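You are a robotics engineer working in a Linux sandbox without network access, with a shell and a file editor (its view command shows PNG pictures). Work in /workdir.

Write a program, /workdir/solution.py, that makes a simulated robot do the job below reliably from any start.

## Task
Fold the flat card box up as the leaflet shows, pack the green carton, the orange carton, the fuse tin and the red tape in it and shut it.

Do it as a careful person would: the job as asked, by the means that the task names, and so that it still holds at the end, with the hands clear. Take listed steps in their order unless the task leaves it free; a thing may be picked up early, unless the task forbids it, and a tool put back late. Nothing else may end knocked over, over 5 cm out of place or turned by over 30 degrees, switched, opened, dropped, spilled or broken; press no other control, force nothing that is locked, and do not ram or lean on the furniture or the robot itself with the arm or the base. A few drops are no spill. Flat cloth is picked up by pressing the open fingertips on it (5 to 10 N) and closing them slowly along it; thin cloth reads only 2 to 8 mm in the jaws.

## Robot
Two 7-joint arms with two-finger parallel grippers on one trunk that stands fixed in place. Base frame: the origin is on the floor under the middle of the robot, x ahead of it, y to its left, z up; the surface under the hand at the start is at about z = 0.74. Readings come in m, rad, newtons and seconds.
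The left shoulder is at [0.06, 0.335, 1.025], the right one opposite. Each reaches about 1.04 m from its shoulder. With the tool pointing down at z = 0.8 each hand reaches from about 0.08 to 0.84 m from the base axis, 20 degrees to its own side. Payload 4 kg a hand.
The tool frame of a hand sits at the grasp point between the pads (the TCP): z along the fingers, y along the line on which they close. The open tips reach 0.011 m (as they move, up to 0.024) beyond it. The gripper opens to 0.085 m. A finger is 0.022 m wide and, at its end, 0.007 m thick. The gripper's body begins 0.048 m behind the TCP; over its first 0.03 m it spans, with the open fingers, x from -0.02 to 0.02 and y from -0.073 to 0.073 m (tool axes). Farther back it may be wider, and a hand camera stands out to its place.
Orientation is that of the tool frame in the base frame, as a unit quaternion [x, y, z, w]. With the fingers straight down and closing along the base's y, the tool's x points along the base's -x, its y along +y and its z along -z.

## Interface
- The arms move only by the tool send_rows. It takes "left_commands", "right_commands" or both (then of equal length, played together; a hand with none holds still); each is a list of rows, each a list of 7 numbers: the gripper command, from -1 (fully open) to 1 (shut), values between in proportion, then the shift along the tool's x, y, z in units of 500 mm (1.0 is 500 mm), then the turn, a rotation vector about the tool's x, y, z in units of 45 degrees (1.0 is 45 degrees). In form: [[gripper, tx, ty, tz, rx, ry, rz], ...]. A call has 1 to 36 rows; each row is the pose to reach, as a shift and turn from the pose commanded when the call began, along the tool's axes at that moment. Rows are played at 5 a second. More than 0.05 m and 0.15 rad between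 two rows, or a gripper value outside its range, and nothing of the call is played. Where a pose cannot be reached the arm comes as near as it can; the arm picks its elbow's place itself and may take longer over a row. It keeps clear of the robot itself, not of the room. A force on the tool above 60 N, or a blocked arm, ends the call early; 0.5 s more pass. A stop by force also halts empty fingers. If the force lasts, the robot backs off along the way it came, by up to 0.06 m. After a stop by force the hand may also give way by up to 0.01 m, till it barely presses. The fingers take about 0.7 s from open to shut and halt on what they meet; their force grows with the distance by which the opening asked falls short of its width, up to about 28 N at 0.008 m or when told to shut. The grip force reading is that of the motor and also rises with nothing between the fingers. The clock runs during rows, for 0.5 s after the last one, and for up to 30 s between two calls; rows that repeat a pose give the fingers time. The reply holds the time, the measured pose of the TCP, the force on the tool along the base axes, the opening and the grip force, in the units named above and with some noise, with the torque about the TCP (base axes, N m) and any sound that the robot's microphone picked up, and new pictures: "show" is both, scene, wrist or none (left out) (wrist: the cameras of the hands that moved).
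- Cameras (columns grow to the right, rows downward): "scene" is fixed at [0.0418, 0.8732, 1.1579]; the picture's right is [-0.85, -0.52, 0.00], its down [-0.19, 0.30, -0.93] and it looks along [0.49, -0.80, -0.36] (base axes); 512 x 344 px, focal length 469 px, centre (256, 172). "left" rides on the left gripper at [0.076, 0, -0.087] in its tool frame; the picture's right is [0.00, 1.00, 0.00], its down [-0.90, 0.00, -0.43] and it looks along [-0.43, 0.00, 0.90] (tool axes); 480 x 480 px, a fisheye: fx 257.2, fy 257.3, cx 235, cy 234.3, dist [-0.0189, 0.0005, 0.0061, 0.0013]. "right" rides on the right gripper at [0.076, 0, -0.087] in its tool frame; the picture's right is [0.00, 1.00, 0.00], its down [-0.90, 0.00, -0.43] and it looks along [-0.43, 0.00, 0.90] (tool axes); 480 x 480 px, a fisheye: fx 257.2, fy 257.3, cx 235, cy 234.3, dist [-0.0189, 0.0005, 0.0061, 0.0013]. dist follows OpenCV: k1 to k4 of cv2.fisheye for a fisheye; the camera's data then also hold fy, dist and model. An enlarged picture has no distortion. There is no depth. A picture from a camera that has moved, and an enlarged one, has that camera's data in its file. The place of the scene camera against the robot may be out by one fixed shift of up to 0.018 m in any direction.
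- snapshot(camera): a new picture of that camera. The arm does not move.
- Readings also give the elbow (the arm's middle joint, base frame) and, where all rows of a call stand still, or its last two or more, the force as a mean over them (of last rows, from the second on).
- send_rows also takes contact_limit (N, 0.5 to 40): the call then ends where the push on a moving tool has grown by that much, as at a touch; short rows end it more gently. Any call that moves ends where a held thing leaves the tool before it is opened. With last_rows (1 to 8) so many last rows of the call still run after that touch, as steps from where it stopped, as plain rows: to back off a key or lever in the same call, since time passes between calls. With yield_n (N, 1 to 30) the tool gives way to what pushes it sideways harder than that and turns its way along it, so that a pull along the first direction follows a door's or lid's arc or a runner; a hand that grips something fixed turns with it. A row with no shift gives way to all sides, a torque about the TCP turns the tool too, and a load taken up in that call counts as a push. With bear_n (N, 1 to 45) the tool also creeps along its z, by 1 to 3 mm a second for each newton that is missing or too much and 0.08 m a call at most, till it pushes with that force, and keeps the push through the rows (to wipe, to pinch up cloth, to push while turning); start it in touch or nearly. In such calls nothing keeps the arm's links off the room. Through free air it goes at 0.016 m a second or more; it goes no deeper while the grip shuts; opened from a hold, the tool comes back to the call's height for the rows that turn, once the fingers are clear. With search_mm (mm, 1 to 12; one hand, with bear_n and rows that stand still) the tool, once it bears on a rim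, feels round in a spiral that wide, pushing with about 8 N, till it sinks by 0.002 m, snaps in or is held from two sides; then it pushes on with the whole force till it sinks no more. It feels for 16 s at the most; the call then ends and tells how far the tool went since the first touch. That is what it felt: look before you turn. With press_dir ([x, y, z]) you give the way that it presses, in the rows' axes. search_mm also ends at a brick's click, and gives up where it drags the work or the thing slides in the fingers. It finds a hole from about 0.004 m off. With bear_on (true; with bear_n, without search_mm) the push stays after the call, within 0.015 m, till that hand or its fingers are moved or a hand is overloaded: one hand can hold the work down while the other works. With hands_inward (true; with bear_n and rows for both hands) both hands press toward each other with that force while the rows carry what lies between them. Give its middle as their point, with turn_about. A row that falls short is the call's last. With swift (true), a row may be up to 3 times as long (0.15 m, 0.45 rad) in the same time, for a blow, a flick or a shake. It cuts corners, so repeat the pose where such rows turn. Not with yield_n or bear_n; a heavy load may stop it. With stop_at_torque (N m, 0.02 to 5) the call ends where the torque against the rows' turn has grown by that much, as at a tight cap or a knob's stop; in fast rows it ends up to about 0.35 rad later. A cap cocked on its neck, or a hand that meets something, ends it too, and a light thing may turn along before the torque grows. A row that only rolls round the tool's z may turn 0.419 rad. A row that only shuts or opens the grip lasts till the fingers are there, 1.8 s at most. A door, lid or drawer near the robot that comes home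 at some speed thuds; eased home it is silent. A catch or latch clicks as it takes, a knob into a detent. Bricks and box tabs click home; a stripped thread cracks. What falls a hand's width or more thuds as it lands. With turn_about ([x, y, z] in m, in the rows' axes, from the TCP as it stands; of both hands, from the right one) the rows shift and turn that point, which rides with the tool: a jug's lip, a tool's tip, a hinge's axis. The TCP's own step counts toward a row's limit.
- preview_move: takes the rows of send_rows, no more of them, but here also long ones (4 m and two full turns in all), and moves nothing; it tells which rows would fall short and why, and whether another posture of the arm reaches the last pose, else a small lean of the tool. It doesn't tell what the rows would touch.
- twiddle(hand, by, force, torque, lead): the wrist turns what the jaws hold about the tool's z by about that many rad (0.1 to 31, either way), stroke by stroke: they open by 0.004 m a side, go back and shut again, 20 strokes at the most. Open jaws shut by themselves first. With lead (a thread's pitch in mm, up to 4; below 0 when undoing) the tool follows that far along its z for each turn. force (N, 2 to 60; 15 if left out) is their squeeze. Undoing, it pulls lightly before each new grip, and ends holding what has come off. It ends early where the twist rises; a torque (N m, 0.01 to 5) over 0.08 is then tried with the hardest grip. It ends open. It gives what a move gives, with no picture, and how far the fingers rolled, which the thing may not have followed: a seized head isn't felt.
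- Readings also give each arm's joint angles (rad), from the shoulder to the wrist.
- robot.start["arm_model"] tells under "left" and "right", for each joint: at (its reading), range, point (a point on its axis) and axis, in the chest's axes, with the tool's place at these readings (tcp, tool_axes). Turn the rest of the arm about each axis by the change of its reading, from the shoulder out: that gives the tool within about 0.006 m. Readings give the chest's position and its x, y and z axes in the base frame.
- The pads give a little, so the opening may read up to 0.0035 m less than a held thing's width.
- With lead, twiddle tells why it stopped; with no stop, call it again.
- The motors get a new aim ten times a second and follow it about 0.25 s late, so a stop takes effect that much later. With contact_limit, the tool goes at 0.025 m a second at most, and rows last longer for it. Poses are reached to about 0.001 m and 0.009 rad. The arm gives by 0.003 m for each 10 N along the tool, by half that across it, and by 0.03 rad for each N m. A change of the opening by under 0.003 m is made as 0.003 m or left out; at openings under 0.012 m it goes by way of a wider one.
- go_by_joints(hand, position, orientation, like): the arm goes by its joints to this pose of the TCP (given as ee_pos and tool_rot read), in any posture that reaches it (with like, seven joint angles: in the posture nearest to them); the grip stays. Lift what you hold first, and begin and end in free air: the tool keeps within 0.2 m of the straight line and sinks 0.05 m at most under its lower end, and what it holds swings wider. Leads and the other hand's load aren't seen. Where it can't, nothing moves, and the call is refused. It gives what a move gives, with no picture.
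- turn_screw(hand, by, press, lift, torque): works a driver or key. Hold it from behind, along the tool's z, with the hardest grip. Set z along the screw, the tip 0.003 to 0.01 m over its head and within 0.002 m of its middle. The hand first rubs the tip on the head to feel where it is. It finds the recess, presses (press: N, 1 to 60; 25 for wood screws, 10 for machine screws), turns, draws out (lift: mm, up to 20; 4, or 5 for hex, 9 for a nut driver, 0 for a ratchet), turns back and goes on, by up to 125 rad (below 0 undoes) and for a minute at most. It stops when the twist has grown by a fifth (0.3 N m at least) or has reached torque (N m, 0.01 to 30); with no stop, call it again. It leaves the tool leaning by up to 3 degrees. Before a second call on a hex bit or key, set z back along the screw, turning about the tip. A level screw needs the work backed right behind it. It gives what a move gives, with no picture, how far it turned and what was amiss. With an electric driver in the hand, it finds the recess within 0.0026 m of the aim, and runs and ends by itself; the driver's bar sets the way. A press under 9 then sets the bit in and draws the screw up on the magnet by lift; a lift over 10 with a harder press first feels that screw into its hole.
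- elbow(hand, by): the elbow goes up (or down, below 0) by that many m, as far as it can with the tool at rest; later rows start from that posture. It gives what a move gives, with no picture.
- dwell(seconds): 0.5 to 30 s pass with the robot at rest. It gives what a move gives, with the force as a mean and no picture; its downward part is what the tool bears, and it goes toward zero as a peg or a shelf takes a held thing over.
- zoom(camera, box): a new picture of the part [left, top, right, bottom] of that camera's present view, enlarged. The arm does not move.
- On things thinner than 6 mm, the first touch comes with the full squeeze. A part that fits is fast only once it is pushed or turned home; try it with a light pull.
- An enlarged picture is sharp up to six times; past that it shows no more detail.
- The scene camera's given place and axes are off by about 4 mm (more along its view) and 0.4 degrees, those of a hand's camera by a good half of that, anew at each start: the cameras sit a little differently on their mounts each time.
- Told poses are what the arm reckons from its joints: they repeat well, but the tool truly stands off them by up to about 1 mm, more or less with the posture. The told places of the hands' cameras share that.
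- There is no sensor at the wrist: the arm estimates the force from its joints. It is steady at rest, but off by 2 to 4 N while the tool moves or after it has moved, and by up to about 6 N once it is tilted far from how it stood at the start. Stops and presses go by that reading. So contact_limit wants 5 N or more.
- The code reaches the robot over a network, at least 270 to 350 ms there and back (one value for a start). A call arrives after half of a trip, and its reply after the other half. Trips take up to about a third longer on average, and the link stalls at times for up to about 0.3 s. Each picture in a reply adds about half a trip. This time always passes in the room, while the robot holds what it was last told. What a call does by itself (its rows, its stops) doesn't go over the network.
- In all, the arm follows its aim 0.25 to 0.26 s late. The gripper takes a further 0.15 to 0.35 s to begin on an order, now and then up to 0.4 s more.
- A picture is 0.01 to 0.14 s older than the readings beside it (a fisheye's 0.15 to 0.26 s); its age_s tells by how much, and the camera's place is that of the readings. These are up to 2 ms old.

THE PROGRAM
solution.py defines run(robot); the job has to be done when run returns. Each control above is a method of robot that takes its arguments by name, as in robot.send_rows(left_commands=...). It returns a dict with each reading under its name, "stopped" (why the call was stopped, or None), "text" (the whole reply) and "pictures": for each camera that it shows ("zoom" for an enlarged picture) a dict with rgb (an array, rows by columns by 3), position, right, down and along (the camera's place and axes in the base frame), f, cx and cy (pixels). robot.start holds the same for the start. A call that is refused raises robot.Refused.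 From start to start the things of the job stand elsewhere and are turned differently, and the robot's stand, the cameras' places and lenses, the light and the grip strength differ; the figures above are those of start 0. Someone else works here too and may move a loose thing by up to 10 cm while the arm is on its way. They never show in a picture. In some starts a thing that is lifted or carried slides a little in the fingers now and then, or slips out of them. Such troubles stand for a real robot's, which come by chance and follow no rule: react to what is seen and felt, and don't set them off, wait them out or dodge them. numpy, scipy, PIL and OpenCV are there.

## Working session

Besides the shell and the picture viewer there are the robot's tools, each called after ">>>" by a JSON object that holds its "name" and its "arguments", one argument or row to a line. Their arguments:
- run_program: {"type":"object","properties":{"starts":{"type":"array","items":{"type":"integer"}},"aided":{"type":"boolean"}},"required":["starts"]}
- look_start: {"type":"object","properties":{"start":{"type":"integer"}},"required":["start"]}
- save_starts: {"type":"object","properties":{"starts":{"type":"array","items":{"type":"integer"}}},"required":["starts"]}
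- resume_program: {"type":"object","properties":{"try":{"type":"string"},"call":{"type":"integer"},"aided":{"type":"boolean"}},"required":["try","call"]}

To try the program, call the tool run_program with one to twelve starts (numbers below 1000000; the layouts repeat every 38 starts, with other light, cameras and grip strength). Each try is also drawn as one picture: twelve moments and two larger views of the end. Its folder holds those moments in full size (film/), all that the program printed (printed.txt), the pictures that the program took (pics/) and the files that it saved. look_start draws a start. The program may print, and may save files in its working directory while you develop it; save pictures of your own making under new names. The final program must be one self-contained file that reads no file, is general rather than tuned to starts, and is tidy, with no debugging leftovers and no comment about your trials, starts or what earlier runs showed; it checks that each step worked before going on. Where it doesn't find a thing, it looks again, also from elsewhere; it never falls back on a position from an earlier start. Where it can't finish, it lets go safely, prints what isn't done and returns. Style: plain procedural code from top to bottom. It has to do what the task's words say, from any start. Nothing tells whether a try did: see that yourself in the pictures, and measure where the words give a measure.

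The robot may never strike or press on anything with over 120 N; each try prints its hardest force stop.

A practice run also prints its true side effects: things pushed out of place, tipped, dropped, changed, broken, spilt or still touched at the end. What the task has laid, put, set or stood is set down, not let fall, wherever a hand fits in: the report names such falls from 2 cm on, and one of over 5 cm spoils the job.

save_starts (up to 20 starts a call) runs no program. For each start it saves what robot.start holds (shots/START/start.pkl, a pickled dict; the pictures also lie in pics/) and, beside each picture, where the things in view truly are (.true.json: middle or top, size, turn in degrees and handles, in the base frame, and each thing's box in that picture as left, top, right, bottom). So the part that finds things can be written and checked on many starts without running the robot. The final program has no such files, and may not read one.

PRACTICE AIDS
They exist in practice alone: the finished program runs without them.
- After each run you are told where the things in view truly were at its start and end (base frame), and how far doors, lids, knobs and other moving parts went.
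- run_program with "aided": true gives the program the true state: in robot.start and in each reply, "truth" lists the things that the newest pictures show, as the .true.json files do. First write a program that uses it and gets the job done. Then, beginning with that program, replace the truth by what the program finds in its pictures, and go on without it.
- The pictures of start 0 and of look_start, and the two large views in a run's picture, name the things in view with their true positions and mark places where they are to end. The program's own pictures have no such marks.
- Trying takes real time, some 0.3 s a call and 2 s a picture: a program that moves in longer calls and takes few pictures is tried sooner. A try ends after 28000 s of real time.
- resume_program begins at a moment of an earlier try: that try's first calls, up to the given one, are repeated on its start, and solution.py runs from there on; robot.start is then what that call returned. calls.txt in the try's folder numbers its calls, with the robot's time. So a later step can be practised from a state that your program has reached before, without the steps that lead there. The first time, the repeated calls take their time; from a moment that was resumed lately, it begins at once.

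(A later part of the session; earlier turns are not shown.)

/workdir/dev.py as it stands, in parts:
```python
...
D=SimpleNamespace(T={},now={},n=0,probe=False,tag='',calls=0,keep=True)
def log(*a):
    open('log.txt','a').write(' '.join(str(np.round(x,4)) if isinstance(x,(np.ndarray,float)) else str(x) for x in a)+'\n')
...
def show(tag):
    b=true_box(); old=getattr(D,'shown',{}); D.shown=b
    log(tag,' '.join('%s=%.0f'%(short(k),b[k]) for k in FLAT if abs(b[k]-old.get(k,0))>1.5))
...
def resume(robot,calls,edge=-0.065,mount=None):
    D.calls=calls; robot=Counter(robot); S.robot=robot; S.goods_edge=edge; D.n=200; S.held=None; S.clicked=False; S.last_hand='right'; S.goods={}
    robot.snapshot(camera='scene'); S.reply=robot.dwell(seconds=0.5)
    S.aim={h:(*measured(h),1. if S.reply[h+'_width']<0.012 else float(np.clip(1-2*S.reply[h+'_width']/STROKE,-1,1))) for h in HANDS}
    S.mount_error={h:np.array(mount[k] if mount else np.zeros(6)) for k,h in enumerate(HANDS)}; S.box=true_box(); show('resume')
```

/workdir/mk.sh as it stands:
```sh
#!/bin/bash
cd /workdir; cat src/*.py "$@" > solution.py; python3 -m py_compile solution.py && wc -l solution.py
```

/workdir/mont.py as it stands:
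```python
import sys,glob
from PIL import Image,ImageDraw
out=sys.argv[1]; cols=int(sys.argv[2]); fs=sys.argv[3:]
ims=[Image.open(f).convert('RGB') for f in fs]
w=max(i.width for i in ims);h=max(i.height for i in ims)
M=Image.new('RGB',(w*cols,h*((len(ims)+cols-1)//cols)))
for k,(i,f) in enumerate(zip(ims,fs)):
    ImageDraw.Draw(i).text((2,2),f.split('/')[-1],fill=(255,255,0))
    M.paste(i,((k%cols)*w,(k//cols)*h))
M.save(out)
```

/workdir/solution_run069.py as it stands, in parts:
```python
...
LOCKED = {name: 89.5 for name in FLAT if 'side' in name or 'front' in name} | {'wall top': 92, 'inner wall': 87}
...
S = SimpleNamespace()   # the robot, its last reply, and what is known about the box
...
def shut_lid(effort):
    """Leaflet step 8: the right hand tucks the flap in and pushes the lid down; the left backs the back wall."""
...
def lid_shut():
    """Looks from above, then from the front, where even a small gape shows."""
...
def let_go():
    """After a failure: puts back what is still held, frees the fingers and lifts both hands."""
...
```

```bash
cd /workdir; cat runs/070_start770/log.txt; for s in 36 37 4; do grep -A14 '^shut_lid' runs/066_start$s/log.txt | head -8; done; grep -l lid55 runs/*/log.txt | tail -4
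```

```text
resume FW=89 WT=93 IW=86 BW=32 LF=40 LS=90 LBE=95 RS=90 RBE=96
true {'x': 0.51, 'y': 0.034, 'yaw': 0.797, 'front wall': 89.4, 'wall top': 93.3, 'inner wall': 85.7, 'back wall': 31.9, 'lid': -0.2, 'lid flap': 40.5, 'left side': 89.6, 'left front ear': 0.0, 'left back ear': 94.9, 'left lid wing': 0.0, 'right side': 89.6, 'right front ear': 0.0, 'right back ear': 96.5, 'right lid wing': 0.0}
   .lid55e(-0.8,0.6,0.8) F[ 0 -1  0] w0.0 tip[ 0 11 97] BW=91 lid=54 LFE=90 LLW=97 RFE=90 RLW=98
   .lid68e(-0.8,3.6,0.8) F[ 0 -1  1] w0.0 tip[ 1  0 83] lid=66
   .backede(-0.8,-1.4,-0.2) F[-1  1 -1] w0.0 tip[ 0 94 33] lid=71 LF=45
   .folde(-0.8,-0.4,-0.2) F[0 2 1] w0.0 tip[  0 -59  75] lid=79 LF=41
   .tucke(-0.8,-0.4,-0.2) F[-4  3 10] w0.0 tip[  0 -62  51] lid=90 LF=-1
   .freee(-1.8,21.6,-0.2) F[-3  5  6] w0.0 tip[  1 -84  51] 
   .downe(-1.8,23.6,-0.2) F[-2  0  6] w0.0 tip[  1 -55  51] BW=87 lid=91 LF=7 LBE=89 RBE=89
after 
  look201 r 0.56/0.75 e(1.4,-0.9,-0.5)  BW46/53 lid67/56 LF56/21
False
end BW=53 lid=56 LF=21
shut_lid call 331
  look47 r 0.84 e(1.0,-0.4,-0.2)  BW87/87 lid94/93 LF90/87
  look48 r 0.82 e(0.4,-1.6,-0.1)  BW87/87 lid95/93 LF90/87
end FW=89 WT=94 IW=85 BW=87 lid=93 LF=87 LS=90 LFE=90 LBE=89 LLW=97 RS=90 RFE=90 RBE=89 RLW=98
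shut_lid call 330
  look47 r 0.86 e(0.1,0.2,-0.0)  BW87/87 lid94/92 LF90/87
  look48 r 0.87 e(0.3,-0.5,-0.1)  BW87/87 lid95/92 LF90/87
end FW=89 WT=93 IW=86 BW=87 lid=92 LF=87 LS=90 LFE=90 LBE=89 LLW=98 RS=90 RFE=90 RBE=89 RLW=98
shut_lid call 330
  look47 r 0.79 e(-1.0,-0.5,-0.2)  BW87/87 lid94/92 LF90/87
  look48 r 0.81 e(0.4,-1.6,0.0)  BW87/87 lid94/92 LF90/87
end FW=89 WT=93 IW=86 BW=87 lid=92 LF=87 LS=90 LFE=90 LBE=89 LLW=97 RS=90 RFE=90 RBE=89 RLW=98
runs/048_start30/log.txt
runs/049_start30/log.txt
runs/050_start30/log.txt
runs/070_start770/log.txt
```

```bash
cd /workdir; for r in 048 049 050; do echo $r; grep -E "lid55|lid68|backed|\.fold|\.tuck|\.free|\.down" runs/${r}_start30/log.txt; done; grep -h -A6 '^fold_flap' runs/06[36]_start*/log.txt | grep -o "LF[0-9]*/[0-9]*" | tr '\n' ' '; echo; grep -h -B2 '^shut_lid' runs/06[36]_start*/log.txt | head -10; ls runs/070_start770/pics runs/070_start770/film
```

```text
048
   .lid55e(0.2,0.5,0.4) F[-3  4  1] w0.0 tip[ 0 11 98] BW=91 lid=54 LLW=98 RLW=98
   .lid68e(0.2,3.5,-0.6) F[0 1 0] w0.0 tip[ 1 -1 84] lid=66
   .backede(-0.8,-0.5,-0.6) F[-1  4 -1] w0.0 tip[ 0 93 34] lid=70 LF=50
   .downe(-2.8,-10.5,0.4) F[  1 -21   4] w0.0 tip[  3 -69  50] lid=87 LF=90
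049
   .lid55e(0.2,-0.5,0.4) F[-3  4  0] w0.0 tip[-1 10 98] BW=91 lid=54 LLW=98 RLW=98
   .lid68e(0.2,3.5,0.4) F[0 1 0] w0.0 tip[-1 -1 84] lid=67
   .backede(0.2,-0.5,0.4) F[-1  4 -1] w0.0 tip[-1 94 34] lid=69 LF=52
050
   .lid55e(0.2,0.5,0.4) F[-3  4  1] w0.0 tip[ 1 11 98] BW=91 lid=54 LLW=98 RLW=98
   .lid68e(0.2,3.5,0.4) F[0 1 1] w0.0 tip[ 2  0 84] lid=67
   .backede(0.2,-0.5,0.4) F[-1  4  0] w0.0 tip[ 1 94 34] lid=70 LF=50
   .backede(1.1,3.0,0.4) F[-3  1  0] w0.0 tip[ 0 93 34] 
   .folde(0.1,-4.0,0.4) F[  1 -12   1] w0.0 tip[  2 -69  62] LF=98
   .tucke(-0.9,-5.0,0.4) F[  2 -12   4] w0.0 tip[  2 -70  49] lid=85 LF=101
   .freee(1.1,3.0,0.4) F[1 1 0] w0.0 tip[  0 -86  48] LF=91
   .downe(1.1,3.0,0.4) F[2 1 0] w0.0 tip[  0 -55  50] lid=92 LF=87
LF51/47 LF42/47 LF51/48 LF46/48 LF50/48 LF39/47 LF52/47 LF44/47 LF50/48 LF41/48 LF49/48 LF40/48 LF49/48 LF48/48 LF50/49 LF47/49 LF49/48 LF48/48 LF50/48 LF46/48 LF48/45 LF45/45 LF50/48 LF44/47 LF50/49 LF44/49 LF51/47 LF45/47 LF51/48 LF47/48 LF51/49 LF43/49 LF49/48 LF48/47 LF52/48 LF52/48 LF48/46 LF42/46 LF50/47 LF45/47 LF51/47 LF44/47 LF51/48 LF45/48 LF48/47 LF43/47 LF48/48 LF47/48 
  look46 r 0.92 e(0.6,0.6,-0.2) (0.513,0.031,0) 
  goods46 F0.97(-0,1,-3) G0.95(-2,2,-3;-0) O0.92(1,1,-3;-1) R0.91(1,1,-3)
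shut_lid call 331
--
  look48 r 0.82 e(1.0,-0.6,-0.1) (0.511,0.071,0) 
  goods48 F0.95(-0,-0,-3) R0.90(1,-0,-3) O0.87(2,0,-3;0) G0.86(-1,-1,-3;0)
shut_lid call 352
--
  look46 r 0.92 e(-0.1,0.0,0.1) (0.511,0.032,1) 
  goods46 F0.97(-1,0,-3) R0.93(0,1,-3) O0.88(1,1,-2;1) G0.88(2,-0,1;1)
runs/070_start770/film:
00_0s.png
01_53s.png
02_88s.png
03_147s.png
04_206s.png
05_324s.png
06_447s.png
07_654s.png
08_766s.png
09_887s.png
10_902s.png
11_922s.png

runs/070_start770/pics:
420_right.json
420_right.png
421_scene.json
421_scene.png
429_scene.json
429_scene.png
432_scene.json
432_scene.png
437_scene.json
437_scene.png
439_scene.json
439_scene.png
441_scene.json
441_scene.png
443_scene.json
443_scene.png
446_scene.json
446_scene.png
451_right.json
451_right.png
```

```bash
cd /workdir; grep -E "snapshot|go_by" runs/069_start770/calls.txt | awk '{printf "%s:%s ",$1,$2}'; echo; ls runs/069_start770/pics/*.png | xargs -n1 basename | tr '\n' ' '; echo; grep -E "^[a-z]" runs/066_start36/log.txt; P=runs/069_start770/pics; python3 mont.py m770b.png 3 $P/270_left.png $P/292_left.png $P/295_right.png $P/314_left.png $P/316_right.png $P/336_right.png
```

```text
2:8.3 3:8.7 5:12.6 7:16.5 9:20.4 11:29.6 12:29.9 14:33.8 16:37.7 18:41.5 20:46.7 39:91.4 41:95.1 49:113.7 51:117.0 70:161.1 72:165.7 91:209.5 93:214.1 109:253.4 111:258.5 127:295.7 129:301.9 148:346.7 150:354.2 176:417.9 178:423.9 186:441.0 188:444.7 204:481.5 206:486.8 225:531.5 227:537.3 246:581.5 248:587.3 266:628.7 268:632.8 287:675.9 290:685.3 299:708.2 301:716.7 304:723.1 310:738.1 317:752.2 320:759.8 326:775.8 333:789.9 336:797.0 342:812.0 349:828.4 352:835.9 358:852.0 365:868.6 387:917.7 394:940.3 416:992.5 417:992.8 419:1005.6 425:1017.4 447:1066.1 468:1120.0 469:1120.3 
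000_left.png 000_right.png 000_scene.png 004_left.png 007_left.png 009_left.png 012_left.png 016_right.png 019_right.png 021_right.png 024_right.png 027_left.png 053_right.png 056_right.png 066_right.png 069_right.png 093_left.png 096_right.png 119_left.png 121_right.png 140_left.png 142_left.png 161_right.png 163_left.png 185_right.png 187_left.png 216_right.png 219_right.png 227_right.png 229_right.png 247_left.png 249_right.png 270_left.png 272_right.png 292_left.png 295_right.png 314_left.png 316_right.png 336_right.png 339_right.png 349_right.png 351_right.png 354_right.png 361_right.png 368_right.png 371_right.png 378_right.png 385_right.png 388_right.png 395_right.png 402_right.png 405_right.png 412_right.png 419_right.png 442_right.png 449_right.png 473_right.png 476_right.png 482_right.png 505_right.png 528_right.png 
cal True e(-0.6,-0.3,-0.0) [4.1, 1.8, 3.2, 0.1, -0.0, -0.1] [-2.9, 0.6, 1.8, -0.3, 0.0, 0.1]
fold_side left call 17
fold_side right call 38
fold_ears back 165 72 call 70
fold_ears front 165 76 call 88
crease_front call 106
lock_front call 127
fold_ears back 180 88 call 155
fold_wing left call 183
fold_wing right call 204
fold_flap call 225
raise_back call 245
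pack green carton call 266
pack orange carton call 282
pack fuse tin call 298
pack red tape call 314
shut_lid call 331
end FW=89 WT=94 IW=85 BW=87 lid=93 LF=87 LS=90 LFE=90 LBE=89 LLW=97 RS=90 RFE=90 RBE=89 RLW=98
```

View /workdir/m770b.png

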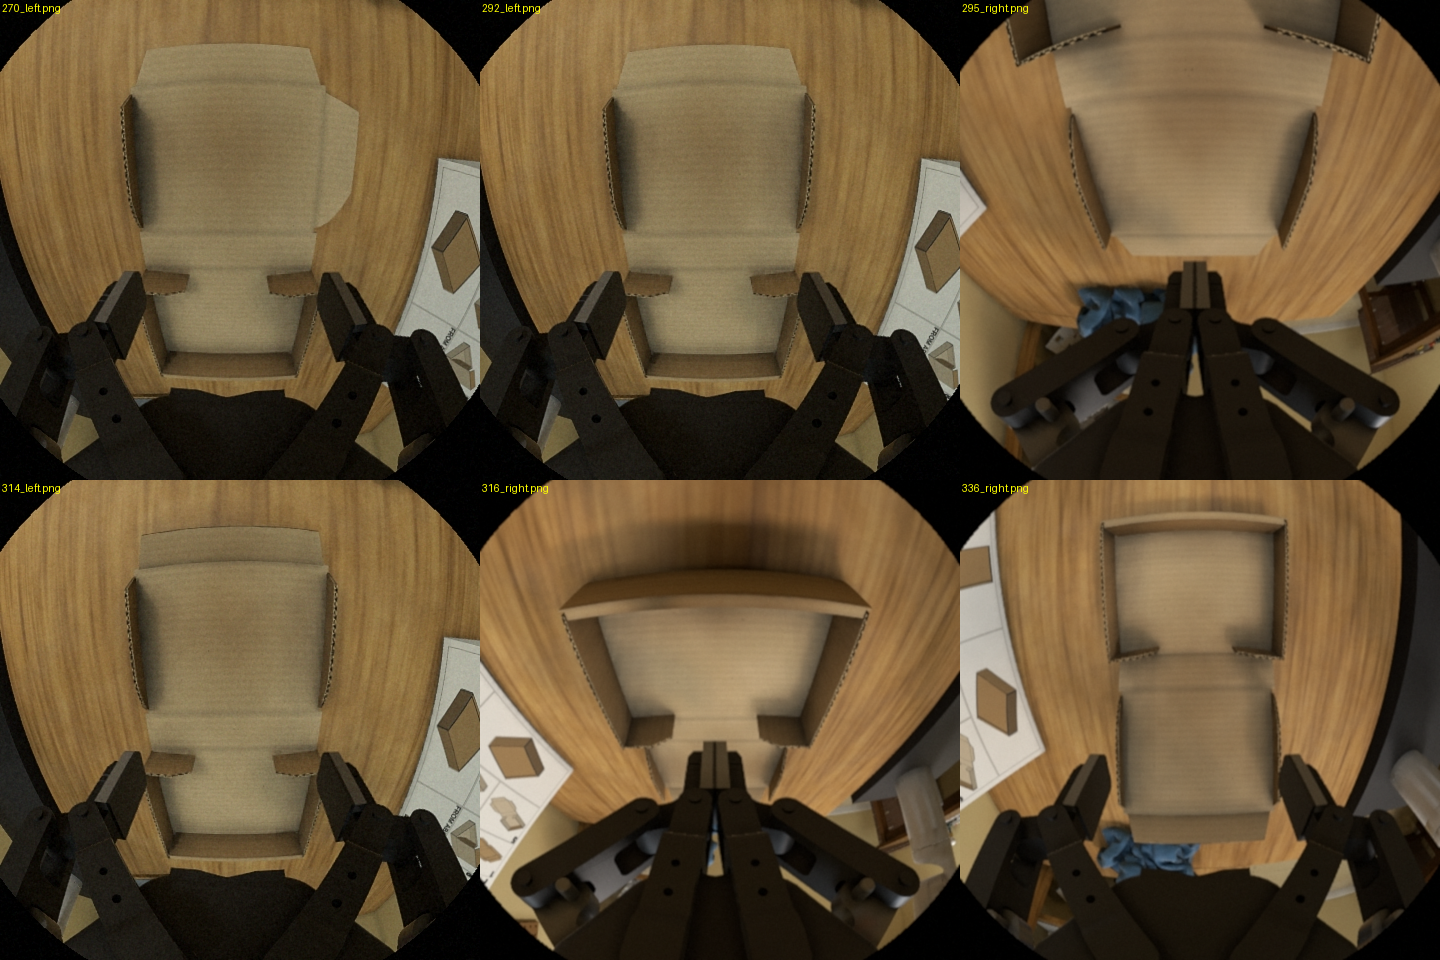

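```bash
cd /workdir; ./mk.sh dev.py; grep -h -A3 '^fold_flap' runs/06[36]_start*/log.txt | grep look | awk '{print $3,$4,$5,$6}' | paste - - | head -30; sed -n '/^def fit_box/,/^def /p;/^def states/,/^def /p' src/b_vision.py
```

```text
1453 solution.py
0.93 e(-0.5,0.8,0.1) (0.516,0.033,0) 	0.89 e(-0.1,0.9,0.3) LF51/47 
0.88 e(0.1,-0.6,-0.2) (0.514,0.072,1) 	0.92 e(0.9,1.7,-0.1) LF51/48 
0.94 e(-0.3,0.8,-0.0) (0.514,0.034,1) 	0.90 e(0.4,1.8,0.2) LF50/48 
0.94 e(-1.8,-0.7,0.0) (0.516,0.057,0) 	0.83 e(-1.2,1.5,-0.8) LF52/47 
0.87 e(-1.4,0.4,-0.5) (0.515,0.033,1) 	0.90 e(-0.9,-0.6,-0.2) LF50/48 
0.92 e(-0.1,0.6,0.2) (0.515,0.036,1) 	0.88 e(-1.1,1.0,0.3) LF49/48 
0.96 e(1.2,0.2,0.1) (0.516,0.036,1) 	0.84 e(0.8,-0.4,0.3) LF49/48 
0.93 e(-0.9,-0.4,-0.4) (0.518,0.035,1) 	0.91 e(-0.2,-0.4,-0.2) LF50/49 
0.94 e(1.0,1.3,0.3) (0.514,0.033,1) 	0.86 e(0.1,0.9,0.6) LF49/48 
0.88 e(1.3,0.7,0.0) (0.513,0.086,2) 	0.90 e(0.2,1.0,0.1) LF50/48 
0.87 e(1.4,0.0,-0.0) (0.515,0.033,0) 	0.94 e(0.5,2.8,-0.0) LF48/45 
0.92 e(0.1,-0.8,0.4) (0.510,0.029,1) 	0.90 e(1.4,1.3,-0.4) LF50/48 
0.94 e(1.1,-0.7,0.5) (0.516,0.052,0) 	0.92 e(0.8,-1.5,-0.4) LF50/49 
0.94 e(0.5,-0.1,-0.1) (0.511,0.033,1) 	0.87 e(0.8,2.3,0.1) LF51/47 
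0.94 e(-1.7,-0.7,-0.6) (0.518,0.038,1) 	0.92 e(-2.1,-0.4,-0.5) LF51/48 
0.90 e(-0.4,-1.5,-0.6) (0.516,0.036,1) 	0.89 e(-0.7,0.1,-0.5) LF51/49 
0.86 e(-0.7,0.5,-0.1) (0.513,0.040,2) 	0.90 e(-0.3,-0.3,0.1) LF49/48 
0.93 e(-2.7,0.9,-0.6) (0.516,0.035,1) 	0.82 e(-0.3,1.0,-0.3) LF52/48 
0.94 e(-0.0,0.3,0.3) (0.513,0.033,1) 	0.86 e(0.0,1.8,0.5) LF48/46 
0.93 e(1.0,-0.8,0.5) (0.515,0.034,0) 	0.85 e(0.1,0.2,-0.4) LF50/47 
0.95 e(0.9,0.2,-0.1) (0.513,0.031,1) 	0.88 e(0.8,1.0,-0.1) LF51/47 
0.92 e(-1.9,0.2,-0.5) (0.516,0.035,1) 	0.88 e(-1.2,-0.3,-0.3) LF51/48 
0.93 e(0.4,1.1,0.1) (0.514,0.050,1) 	0.83 e(1.6,-0.4,0.1) LF48/47 
0.88 e(-0.7,-0.8,-0.1) (0.516,0.035,1) 	0.94 e(-0.3,-0.7,0.2) LF48/48 
def states(box, name):
    """The fold angles that a panel, and those that move with it, may have after it has been worked on."""
    if name.endswith('side'):
        ears = [name.replace('side', end + ' ear') for end in ENDS]
        return [{name: a, **dict.fromkeys(ears, e)} for a in range(0, 103, 3) for e in (0, -20, -40) if a > 83 or not e]
    if name == 'front wall':
        lying = [(top // 11, top, top // 15) for top in range(0, 64, 9)]
        half_up = [(wall, top, inner) for wall in (20, 35, 44, 52, 60) for top in (35, 50, 64)
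                   for inner in (4, 35, 55, 77)]
        return [{name: wall, 'wall top': top, 'inner wall': inner}
                for wall, top, inner in (*lying, *half_up, (90, 94, 86))]
    if name == 'back wall':
        return ([{name: a, 'lid': 0} for a in range(0, 50, 2)]
                + [{name: a, 'lid': b, 'lid flap': 90 if a + b > 165 else 52}
                   for a in (46, 54, 62, 70, 78, 87) for b in range(5, 96, 3 if a < 87 else 2)])
    return [{name: a} for a in range(int(box[name]) - 20 if 'ear' in name else 0, 112, 2)]


def fit_box(box, view, panels):
def fit_box(box, view, panels):
    """The box as a picture shows it, near where it was taken to be; these panels may be folded any way."""
    choices = [states(box, name) for name in panels]
    loose = [name for choice in choices for name in choice[-1]]
    kept = {name: box[name] for name in FLAT if name not in loose}
    springy = [name for name in FLAT if box[name] != LOCKED.get(name) and name != 'back wall']
    box = refine(box, [view], [name for name in springy if abs(kept.get(name, 0)) > 10], skipped=loose)
    for _ in range(2):
        box = {**box, **kept}
        slid = [{'x': box['x'] - by * sin(box['yaw']), 'y': box['y'] + by * cos(box['yaw'])}
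                for by in np.linspace(-0.009, 0.009, 13)]
        for choice in (*choices, slid):
            box = max(({**box, **state} for state in choice), key=lambda trial: merit(trial, view))
        box = refine(box, [view], [name for name in springy if abs(box[name]) > 10], reaches=(3, 2))
    return {**box, **kept}, support(box, view)


def rim(name, size, yaws):
```

>>> {"name": "run_program", "arguments": {
  "starts": [770],
  "aided": true
}}

```text
start 770: the program ran to its end; ended at 1140 s after 480 calls; force stops 0; side effects: none; picture: runs/071_start770/film.png
truly, at the start (base frame, m): flat card box middle [0.431, 0.107, 0.741], turned 38.0 degrees; green carton middle [0.426, -0.366, 0.765], turned -72.0 degrees; flat card box inside top [0.43, 0.108, 0.743], turned 38.0 degrees; orange carton middle [0.346, -0.392, 0.763], turned -72.0 degrees; fuse tin middle [0.39, -0.255, 0.761], turned -162.0 degrees; red tape middle [0.31, -0.281, 0.76], turned -162.0 degrees; flat card box left front ear middle [0.402, -0.05, 0.741], turned to -0.0 degrees (shut 90.0, open 0.0); flat card box left side middle [0.336, 0.034, 0.741], turned to 0.0 degrees (shut 90.0, open 0.0); flat card box front wall middle [0.494, 0.024, 0.741], turned to -0.0 degrees (shut 90.0, open 0.0); flat card box wall top middle [0.51, 0.004, 0.741], turned to -0.0 degrees (shut 90.0, open 0.0); flat card box inner wall middle [0.526, -0.016, 0.741], turned to 0.0 degrees (shut 90.0, open 0.0); flat card box left back ear middle [0.273, 0.117, 0.741], turned to 0.0 degrees (shut 90.0, open 0.0); flat card box back wall middle [0.367, 0.19, 0.741], turned to -0.0 degrees (shut 90.0, open 0.0); small goods board middle [0.367, -0.321, 0.745], turned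 -162.0 degrees; flat card box right front ear middle [0.59, 0.095, 0.741], turned to -0.0 degrees (shut 90.0, open 0.0); flat card box right side middle [0.525, 0.18, 0.741], turned to 0.0 degrees (shut 90.0, open 0.0)
truly, at the end (base frame, m): flat card box middle [0.503, -0.025, 0.741], turned 3.0 degrees; green carton middle [0.457, -0.003, 0.757], turned 20.0 degrees; flat card box inside top [0.503, -0.024, 0.743], turned 3.0 degrees; orange carton middle [0.551, 0.002, 0.755], turned -14.0 degrees; fuse tin middle [0.469, -0.055, 0.753], turned -67.0 degrees; red tape middle [0.552, -0.047, 0.752], turned -68.0 degrees; flat card box lid flap middle [0.499, 0.055, 0.931], turned to 63.0 degrees (shut 90.0, open 0.0); flat card box lid middle [0.498, 0.081, 0.848], turned to 53.4 degrees (shut 90.0, open 0.0); flat card box right lid wing middle [0.588, 0.068, 0.849], turned to 98.2 degrees (shut 90.0, open 0.0); flat card box left lid wing middle [0.409, 0.059, 0.849], turned to 98.9 degrees (shut 90.0, open 0.0); flat card box wall top middle [0.507, -0.104, 0.786], turned to 92.7 degrees (shut 90.0, open 0.0); flat card box right back ear middle [0.57, 0.054, 0.763], turned to 95.1 degrees (shut 90.0, open 0.0); flat card box back wall middle [0.498, 0.073, 0.757], turned to 42.9 degrees (shut 90.0, open 0.0); flat card box left back ear middle [0.429, 0.047, 0.763], turned to 94.7 degrees (shut 90.0, open 0.0); flat card box right side middle [0.599, -0.02, 0.764], turned to 91.7 degrees (shut 90.0, open 0.0); flat card box left side middle [0.407, -0.03, 0.764], turned to 91.7 degrees (shut 90.0, open 0.0)
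truly, parts that move: flat card box left front ear turns from 90 (shut) to 0 (open) degrees: -0 at the start, -78.9 to 165.5 on the way, 89.6 at the end; flat card box left side turns from 90 (shut) to 0 (open) degrees: 0 at the start, 0 to 160.9 on the way, 91.7 at the end; flat card box front wall turns from 90 (shut) to 0 (open) degrees: -0 at the start, -0 to 90.8 on the way, 89.4 at the end; flat card box wall top turns from 90 (shut) to 0 (open) degrees: -0 at the start, -0 to 118.5 on the way, 92.7 at the end; flat card box inner wall turns from 90 (shut) to 0 (open) degrees: 0 at the start, 0 to 109.6 on the way, 86.4 at the end; flat card box left back ear turns from 90 (shut) to 0 (open) degrees: 0 at the start, -78.9 to 172 on the way, 94.7 at the end; flat card box back wall turns from 90 (shut) to 0 (open) degrees: -0 at the start, -0.1 to 90.7 on the way, 42.9 at the end; flat card box right front ear turns from 90 (shut) to 0 (open) degrees: -0 at the start, -78.3 to 164.3 on the way, 89.6 at the end
Not done: shutting the lid (shut lid failed: the box has moved).
```

```bash
cd /workdir; head -1 runs/071_start770/log.txt; sed -n '/^fold_wing left/,$p' runs/071_start770/log.txt | cut -c1-170
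```

```text
     tuck (0.093, -0.305) -> 0.846 -0.2302
fold_wing left call 204
  look29 r 0.92 e(-0.1,-0.7,-0.4) (0.518,0.038,0) 
  look30 l 0.95 e(0.2,2.4,-0.6)  LLW97/99
fold_wing right call 225
  look31 r 0.90 e(0.2,-0.2,-0.7) (0.514,0.035,0) 
  look32 l 0.94 e(0.1,3.3,-0.6)  RLW97/98
fold_flap call 246
  look33 r 0.90 e(-0.2,-0.1,-0.8) (0.513,0.033,1) 
  look34 l 0.85 e(0.0,4.0,-0.2)  LF52/40
raise_back call 266
  look35 r 0.82 e(1.3,-1.3,-0.2) (0.512,0.032,1) 
  look36 r 0.80 e(1.3,-0.7,-0.6)  BW32/32 lid0/-0 LF42/40
pack green carton call 287
  goods37 O1.00(-1,0,-6;-0) F0.82(0,3,-5) G0.79(2,-1,-2;-1)
  goods38 O0.98(0,-0,-5;-0) F0.83(1,2,-3) G0.78(2,-0,-3;-0)
   touch 3.1 F 1.5 w60.4 f0
   took  w37.6 f8 roll 288
  look39 r 0.83 e(1.2,1.0,-0.4) (0.510,0.031,1) 
   touch -3.9 F 0.7 w37.6 f8
  look40 r 0.80 e(0.9,-0.9,-0.0) (0.510,0.031,0) 
  goods40 G0.89(-0,-0,-3;1)
pack orange carton call 306
  goods41 O1.00(1,0,-3;-0) R0.93(2,-0,-1)
   touch 3.5 F -1.0 w61.9 f0
   took  w39.6 f9 roll 288
  look42 r 0.80 e(1.3,0.9,0.3) (0.510,0.031,0) 
   touch 4.9 F 0.2 w39.6 f8
  look43 r 0.81 e(1.3,-1.0,-0.1) (0.510,0.031,0) 
  goods43 O0.89(2,-0,-3;-0) G0.88(0,-1,-3;0)
pack fuse tin call 322
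  goods44 R0.99(-2,-0,-5) F0.87(-1,0,-6)
   touch 6.2 F 0.5 w67.2 f1
   took  w44.9 f18 roll 360
  look45 r 0.80 e(0.2,1.3,-0.1) (0.510,0.031,0) 
   touch 0.9 F -0.1 w44.9 f18
  look46 r 0.81 e(1.3,-0.6,-0.0) (0.510,0.031,0) 
  goods46 F0.97(0,0,-3) O0.90(2,-1,-3;-0) G0.88(1,-0,-3;1)
pack red tape call 338
  goods47 R0.99(1,0,-4)
   touch 6.8 F 4.0 w65.5 f5
   took  w50.8 f18 roll 360
  look48 r 0.81 e(0.1,1.3,-0.1) (0.510,0.031,0) 
   touch -0.4 F -1.5 w50.8 f17
  look49 r 0.82 e(1.0,-0.7,-0.0) (0.510,0.031,0) 
  goods49 F0.97(-0,-0,-3) R0.90(1,-1,-3) O0.89(1,-0,-3;0) G0.87(-1,-0,-3;0)
shut_lid call 354
  look50 r 0.69/0.76 e(1.6,-0.0,-0.3)  BW46/53 lid71/55 LF53/27
  NOT DONE call 376
  FAILED stopped in row 17 (right hand): the arm was blocked; the commanded pose is now the measured one call 377
     > stopped in row 17 (right hand): the arm was blocked; the commanded pose is now the measured one
  look51 r 0.27/0.82 e(0.7,-0.1,-0.5)  BW54/42 lid27/44 LF48/26
  NOT DONE call 383
     elbow -0.4719 [-1.257, 0.178]
     elbow -0.4979 [-1.257, 0.267]
     elbow -0.4979 [-0.864, 0.267]
     elbow -0.4979 [-0.775, 0.267]
     elbow -0.4979 [-0.866, 0.267]
     elbow -0.5009 [-1.007, 0.267]
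     elbow -0.493 [-1.016, 0.239]
     elbow -0.4939 [-1.037, 0.241]
     elbow -0.3989 [-1.038, -0.098]
     elbow -0.3989 [-1.065, -0.098]
     elbow -0.3989 [-1.002, -0.096]
     elbow -0.3989 [-1.058, -0.098]
     elbow -0.3858 [-1.058, -0.133]
     elbow -0.3921 [-1.058, -0.101]
     elbow -0.4091 [-1.058, -0.058]
     tuck (0.213, -0.186) -> 0.714 -0.1229
  look52 r 0.26/0.85 e(0.8,-0.2,-0.3)  BW46/48 lid55/52 LF54/54
  NOT DONE call 406
  look53 r 0.66/0.77 e(1.8,-0.4,-0.6) (0.527,-0.117,-20) 
  look54 r 0.81 e(0.4,0.2,-0.2) (0.520,0.039,0) 
  look55 r 0.49/0.75 e(0.4,-0.5,0.2)  BW46/42 lid41/46 LF49/55
  NOT DONE call 438
  look56 r 0.79 e(1.3,0.1,-0.3) (0.516,-0.021,0) 
  look57 r 0.78 e(1.4,-1.0,-0.2) (0.518,0.040,0) 
     elbow -0.389 [-0.827, 0.293]
     elbow -0.3891 [-0.831, 0.295]
  look58 r 0.49/0.80 e(0.8,-0.2,-0.2)  BW46/40 lid40/45 LF53/55
  NOT DONE call 470
  look59 r 0.84 e(1.9,-0.3,-0.4) (0.503,-0.025,3) 
  FAILED the box has moved call 472
  look60 r 0.74 e(1.5,-1.4,-0.3)  BW46/43 lid48/53 LF48/63
  NOT DONE call 478
  FAILED shut lid failed: the box has moved call 478
end FW=89 WT=93 IW=86 BW=43 lid=53 LF=63 LS=92 LFE=90 LBE=95 LLW=99 RS=92 RFE=90 RBE=95 RLW=98
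```

```bash
cd /workdir; cat > t20.py <<'E'
import glob,re,collections,numpy as np
st=collections.defaultdict(list)
for f in sorted(glob.glob('runs/06[36]_start*/log.txt')+glob.glob('runs/071*/log.txt')):
    step=None
    for l in open(f):
        if re.match(r'[a-z]',l):
            w=l.split(); step=w[0]+(' '+' '.join(w[1:3]) if w[0]=='fold_ears' else '')
        m=re.match(r'  look\d+ (\w) \S+ e\((.*?)\) (\(?)',l)
        if m: st[step,m[1],'plain' if m[3] else 'panel'].append([float(v) for v in m[2].split(',')])
for k,v in st.items():
    v=np.array(v); print(k,len(v),'mean',v.mean(0).round(1),'sd',v.std(0).round(1),'max',abs(v).max(0))
E
python3 t20.py
cat > x8.py <<'E'
def run(robot):
    resume(robot,376,-0.13)
    S.goods_edge=S.box['y']-0.135
    S.box.update(LOCKED)
    D.probe=True
    try: shut_lid(1)
    except Failed as e: let_go()
    show('after')
    log(lid_shut())
    show('end')
E
./mk.sh dev.py x8.py; sed -n 372,386p runs/071_start770/calls.txt
```

```text
('fold_side', 'l', 'plain') 48 mean [ 0.2 -0.3  0. ] sd [0.9 0.9 0.2] max [2.  2.2 1. ]
('fold_side', 'r', 'panel') 2 mean [ 0.7 -0.2 -0.2] sd [0.4 0.5 0. ] max [1.1 0.7 0.3]
('fold_side', 'r', 'plain') 64 mean [-0.   0.1 -0.1] sd [0.8 0.6 0.2] max [2.  1.3 1. ]
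('fold_side', 'l', 'panel') 60 mean [ 0.1 -0.2 -0.1] sd [0.8 0.9 0.2] max [1.9 2.  0.6]
('fold_ears back 165', 'r', 'plain') 25 mean [-0.   0.3 -0.2] sd [0.7 0.7 0.2] max [1.7 1.3 0.6]
('fold_ears back 165', 'l', 'panel') 25 mean [ 0.1 -0.2 -0.1] sd [0.8 0.8 0.2] max [1.7 1.6 0.5]
('fold_ears front 165', 'l', 'plain') 25 mean [ 0.2 -1.3 -0.1] sd [0.8 0.8 0.2] max [1.6 2.4 0.4]
('fold_ears front 165', 'r', 'panel') 25 mean [-0.  -0.4 -0.1] sd [0.8 0.6 0.2] max [1.8 1.9 0.5]
('crease_front', 'l', 'plain') 26 mean [ 0.2 -1.2 -0. ] sd [0.9 0.8 0.2] max [1.6 2.4 0.5]
('crease_front', 'r', 'panel') 26 mean [ 0.1  0.4 -0.1] sd [0.7 0.5 0.2] max [1.7 1.5 0.6]
('lock_front', 'l', 'plain') 28 mean [ 0.2 -0.9 -0. ] sd [0.8 0.9 0.2] max [1.6 2.5 0.5]
('lock_front', 'r', 'panel') 28 mean [-0.  -0.6 -0.1] sd [0.7 0.6 0.3] max [1.5 1.7 0.6]
('fold_ears back 180', 'r', 'plain') 75 mean [ 0.  -0.3 -0.1] sd [0.8 0.6 0.2] max [2.  2.  0.8]
('fold_ears back 180', 'l', 'panel') 25 mean [ 0.1  0.6 -0.1] sd [0.8 0.8 0.2] max [1.6 2.4 0.4]
('fold_wing', 'r', 'plain') 53 mean [-0.2  0.2 -0. ] sd [1.1 0.7 0.3] max [2.4 1.9 0.7]
('fold_wing', 'l', 'panel') 53 mean [ 0.1  0.6 -0.1] sd [0.7 0.9 0.3] max [2.1 3.3 0.7]
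('fold_flap', 'r', 'plain') 25 mean [-0.2  0.  -0.1] sd [1.1 0.7 0.4] max [2.7 1.5 0.8]
('fold_flap', 'l', 'panel') 25 mean [ 0.   0.7 -0.1] sd [0.9 1.2 0.3] max [2.1 4.  0.8]
('raise_back', 'r', 'plain') 25 mean [ 0.1 -0.6 -0.1] sd [0.7 0.6 0.2] max [2.  1.5 0.5]
('raise_back', 'r', 'panel') 25 mean [-0.1  0.1 -0.1] sd [0.9 0.7 0.4] max [1.5 1.9 1. ]
('pack', 'r', 'plain') 194 mean [ 0.  -0.  -0.1] sd [0.7 0.6 0.3] max [3.1 1.9 0.8]
('shut_lid', 'r', 'panel') 56 mean [ 0.2 -0.5 -0.1] sd [1.  0.7 0.4] max [2.7 2.5 0.9]
('shut_lid', 'r', 'plain') 5 mean [ 1.4 -0.3 -0.3] sd [0.5 0.4 0.1] max [1.9 1.  0.6]
1463 solution.py
372 880.2 s send_rows
373 882.0 s send_rows
374 883.8 s send_rows
375 888.0 s send_rows
376 888.3 s snapshot
377 900.5 s send_rows
378 901.9 s send_rows
379 903.2 s send_rows
380 905.5 s send_rows
381 906.7 s send_rows
382 910.9 s send_rows
383 911.1 s snapshot
384 919.8 s send_rows
385 921.5 s send_rows
386 924.0 s send_rows
```

>>> {"name": "resume_program", "arguments": {
  "try": "071_start770",
  "call": 376,
  "aided": true
}}

```text
start 770: the program ran to its end; ended at 906 s after 9 calls; force stops 1, the hardest at 68 N; side effects: none; picture: runs/072_start770/film.png
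truly, at the start (base frame, m): flat card box middle [0.431, 0.107, 0.741], turned 38.0 degrees; green carton middle [0.426, -0.366, 0.765], turned -72.0 degrees; flat card box inside top [0.43, 0.108, 0.743], turned 38.0 degrees; orange carton middle [0.346, -0.392, 0.763], turned -72.0 degrees; fuse tin middle [0.39, -0.255, 0.761], turned -162.0 degrees; red tape middle [0.31, -0.281, 0.76], turned -162.0 degrees; flat card box left front ear middle [0.402, -0.05, 0.741], turned to -0.0 degrees (shut 90.0, open 0.0); flat card box left side middle [0.336, 0.034, 0.741], turned to 0.0 degrees (shut 90.0, open 0.0); flat card box front wall middle [0.494, 0.024, 0.741], turned to -0.0 degrees (shut 90.0, open 0.0); flat card box wall top middle [0.51, 0.004, 0.741], turned to -0.0 degrees (shut 90.0, open 0.0); flat card box inner wall middle [0.526, -0.016, 0.741], turned to 0.0 degrees (shut 90.0, open 0.0); flat card box left back ear middle [0.273, 0.117, 0.741], turned to 0.0 degrees (shut 90.0, open 0.0); flat card box back wall middle [0.367, 0.19, 0.741], turned to -0.0 degrees (shut 90.0, open 0.0); small goods board middle [0.367, -0.321, 0.745], turned -162.0 degrees; flat card box right front ear middle [0.59, 0.095, 0.741], turned to -0.0 degrees (shut 90.0, open 0.0); flat card box right side middle [0.525, 0.18, 0.741], turned to 0.0 degrees (shut 90.0, open 0.0)
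truly, at the end (base frame, m): flat card box middle [0.516, -0.02, 0.741], turned 5.0 degrees; green carton middle [0.473, 0.01, 0.757], turned 4.0 degrees; flat card box inside top [0.516, -0.018, 0.743], turned 5.0 degrees; orange carton middle [0.555, 0.017, 0.755], turned 5.0 degrees; fuse tin middle [0.48, -0.052, 0.753], turned -68.0 degrees; red tape middle [0.558, -0.046, 0.752], turned -67.0 degrees; flat card box lid flap middle [0.512, 0.03, 0.933], turned to 44.6 degrees (shut 90.0, open 0.0); flat card box lid middle [0.509, 0.067, 0.85], turned to 54.5 degrees (shut 90.0, open 0.0); flat card box left lid wing middle [0.42, 0.042, 0.848], turned to 97.0 degrees (shut 90.0, open 0.0); flat card box right lid wing middle [0.599, 0.058, 0.848], turned to 98.0 degrees (shut 90.0, open 0.0); flat card box back wall middle [0.508, 0.075, 0.759], turned to 52.0 degrees (shut 90.0, open 0.0); flat card box left back ear middle [0.439, 0.05, 0.764], turned to 94.7 degrees (shut 90.0, open 0.0); flat card box right back ear middle [0.58, 0.062, 0.764], turned to 95.1 degrees (shut 90.0, open 0.0); flat card box wall top middle [0.523, -0.098, 0.786], turned to 94.0 degrees (shut 90.0, open 0.0); flat card box left side middle [0.42, -0.028, 0.764], turned to 89.8 degrees (shut 90.0, open 0.0); flat card box right side middle [0.612, -0.011, 0.764], turned to 89.8 degrees (shut 90.0, open 0.0)
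truly, parts that move: flat card box left front ear turns from 90 (shut) to 0 (open) degrees: -0 at the start, -78.9 to 165.5 on the way, 89.6 at the end; flat card box left side turns from 90 (shut) to 0 (open) degrees: 0 at the start, 0 to 160.9 on the way, 89.8 at the end; flat card box front wall turns from 90 (shut) to 0 (open) degrees: -0 at the start, -0 to 90.8 on the way, 89.4 at the end; flat card box wall top turns from 90 (shut) to 0 (open) degrees: -0 at the start, -0 to 118.5 on the way, 94 at the end; flat card box inner wall turns from 90 (shut) to 0 (open) degrees: 0 at the start, 0 to 109.6 on the way, 85.1 at the end; flat card box left back ear turns from 90 (shut) to 0 (open) degrees: 0 at the start, -78.9 to 172 on the way, 94.7 at the end; flat card box back wall turns from 90 (shut) to 0 (open) degrees: -0 at the start, -0.1 to 90.7 on the way, 52 at the end; flat card box right front ear turns from 90 (shut) to 0 (open) degrees: -0 at the start, -78.3 to 164.3 on the way, 89.6 at the end
```

```bash
cd /workdir; cat runs/072_start770/log.txt | cut -c1-200; ls runs/072_start770/film runs/072_start770/pics; tail -12 runs/072_start770/calls.txt; sed -n 1,75p src/a_head.py
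```

```text
resume WT=93 BW=53 lid=55 LF=27 LS=90 LBE=88 LLW=97 RS=90 RBE=89 RLW=98
     elbow -0.3881 [-1.189, 0.257]
  FAILED stopped in row 4 (right hand): the force on the tool passed its limit at 68 N (the readings are from after the stop); the commanded pose is now the measured one call 380
     elbow -0.4069 [-1.189, 0.382]
     > stopped in row 4 (right hand): the force on the tool passed its limit at 68 N (the readings are from after the stop); the commanded pose is now the measured one
     elbow -0.3902 [-1.189, 0.246]
     elbow -0.3898 [-1.189, 0.246]
after FW=89 IW=85 LF=45 LFE=90 LBE=95 RFE=90
     elbow -0.3851 [-1.189, 0.188]
  look201 r 0.54/0.81 e(1.4,-0.4,-0.0)  BW54/52 lid51/54 LF46/45
False
end RBE=95
runs/072_start770/film:
00_0s.png
01_41s.png
02_67s.png
03_113s.png
04_164s.png
05_231s.png
06_289s.png
07_398s.png
08_552s.png
09_727s.png
10_809s.png
11_906s.png

runs/072_start770/pics:
429_right.json
429_right.png
430_scene.json
430_scene.png
438_right.json
438_right.png
374 883.8 s send_rows
375 888.0 s send_rows
376 888.3 s snapshot
377 888.8 s snapshot
378 890.3 s dwell
379 894.5 s send_rows
380 896.5 s send_rows
381 898.5 s send_rows
382 900.3 s send_rows
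383 901.5 s send_rows
384 905.8 s send_rows
385 906.1 s snapshot
"""Folds a flat card box, packs four goods in it and shuts it.

Box frame: origin on the table under the middle of the box's floor, X across the box,
Y from the front wall toward the lid, Z up. Lengths are in metres, angles in degrees.
"""
import re
from types import SimpleNamespace

import cv2
import numpy as np
from scipy.ndimage import gaussian_filter1d, map_coordinates
from scipy.spatial.transform import Rotation

HANDS = ('left', 'right')
OWN_SIDE = {'left': np.array([0., 1., 0.]), 'right': np.array([0., -1., 0.])}
UP = np.array([0., 0., 1.])
SHOULDER = {hand: np.array([0.06, 0., 1.025]) + 0.335 * side for hand, side in OWN_SIDE.items()}
WRIST = 0.334           # from the shut fingertips to the middle of the wrist
REACH = (0.27, 0.7)     # from the shoulder to the middle of the wrist, at the least and at the most
STROKE = 0.085          # widest opening of the jaws
WORK_X = 0.52           # how far ahead of the robot the box is folded
TABLE = 0.74
CARD = 0.0027           # thickness of the card
SQUEEZE = 0.0035        # by how much the opening asked falls short of the width of the goods


def strip(near, far, half_near, half_far):
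    return [(-half_near, near), (half_near, near), (half_far, far), (-half_far, far)]


# Panel: (panel it hangs on, way it points when flat, place of its crease along that way,
# outline in the flat blank, beginning with the crease).
PANELS = {
    'floor': (None, (0, 1), 0., strip(-0.0815, 0.0815, 0.0965, 0.0965)),
    'front wall': ('floor', (0, -1), 0.0815, strip(-0.0815, -0.1266, 0.0995, 0.0995)),
    'wall top': ('front wall', (0, -1), 0.1266, strip(-0.1266, -0.1335, 0.0955, 0.0955)),
    'inner wall': ('wall top', (0, -1), 0.1335, strip(-0.1335, -0.1768, 0.0932, 0.0908)),
    'back wall': ('floor', (0, 1), 0.0815, strip(0.0815, 0.1263, 0.0995, 0.0995)),
    'lid': ('back wall', (0, 1), 0.1263, strip(0.1263, 0.2796, 0.0925, 0.0925)),
    'lid flap': ('lid', (0, 1), 0.2796, strip(0.2796, 0.3163, 0.087, 0.076)),
}
SIDES = {'left': -1, 'right': 1}
ENDS = {'front': -1, 'back': 1}
for side, sign in SIDES.items():
    for name, parent, way, crease, outline in (
            ('side', 'floor', (sign, 0), 0.0965,
             [(0.0965, -0.0785), (0.0965, 0.0785), (0.1413, 0.0785), (0.1413, -0.0785)]),
            ('front ear', side + ' side', (0, -1), 0.0785,
             [(0.1002, -0.0785), (0.1397, -0.0785), (0.1397, -0.1165), (0.1292, -0.1367), (0.1002, -0.1367)]),
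            ('back ear', side + ' side', (0, 1), 0.0785,
             [(0.1002, 0.0785), (0.1397, 0.0785), (0.1397, 0.1105), (0.1292, 0.131), (0.1002, 0.131)]),
            ('lid wing', 'lid', (sign, 0), 0.0925,
             [(0.0925, 0.133), (0.0925, 0.273), (0.1287, 0.259), (0.1287, 0.174), (0.118, 0.152), (0.106, 0.139)])):
        PANELS[f'{side} {name}'] = (parent, way, crease, [(sign * x, y) for x, y in outline])
FLAT = dict.fromkeys(list(PANELS)[1:], 0)
LOCKED = {name: 89.5 for name in FLAT if 'side' in name or 'front' in name} | {'wall top': 92, 'inner wall': 87}
SHUT = {'back wall': 87, 'lid': 93, 'lid flap': 90}

# For each of the goods: its size, its place in the box, its hue less that of the table's wood,
# the saturation from which that hue counts, and how pale it may be against the wood (the tin's base is bare metal).
GOODS = {
    'green carton': dict(size=(0.066, 0.038, 0.028), place=(-0.041, 0.032), hue=(35, 150), vivid=0.1, pale=0.47),
    'orange carton': dict(size=(0.06, 0.04, 0.024), place=(0.041, 0.032), hue=(-18, -4), vivid=0.2, pale=0.47),
    'fuse tin': dict(size=(0.045, 0.045, 0.02), place=(-0.04, -0.029), hue=(165, 220), vivid=0.18, pale=0.9),
    'red tape': dict(size=(0.052, 0.052, 0.019), place=(0.038, -0.029), hue=(-42, -17), vivid=0.25, pale=0.47),
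}
FAINT, CLEAR = 0.37, 0.6    # scores of a match that needs a second look and of one that does not

S = SimpleNamespace()   # the robot, its last reply, and what is known about the box


class Failed(Exception):
    """A step that could not be done."""
```

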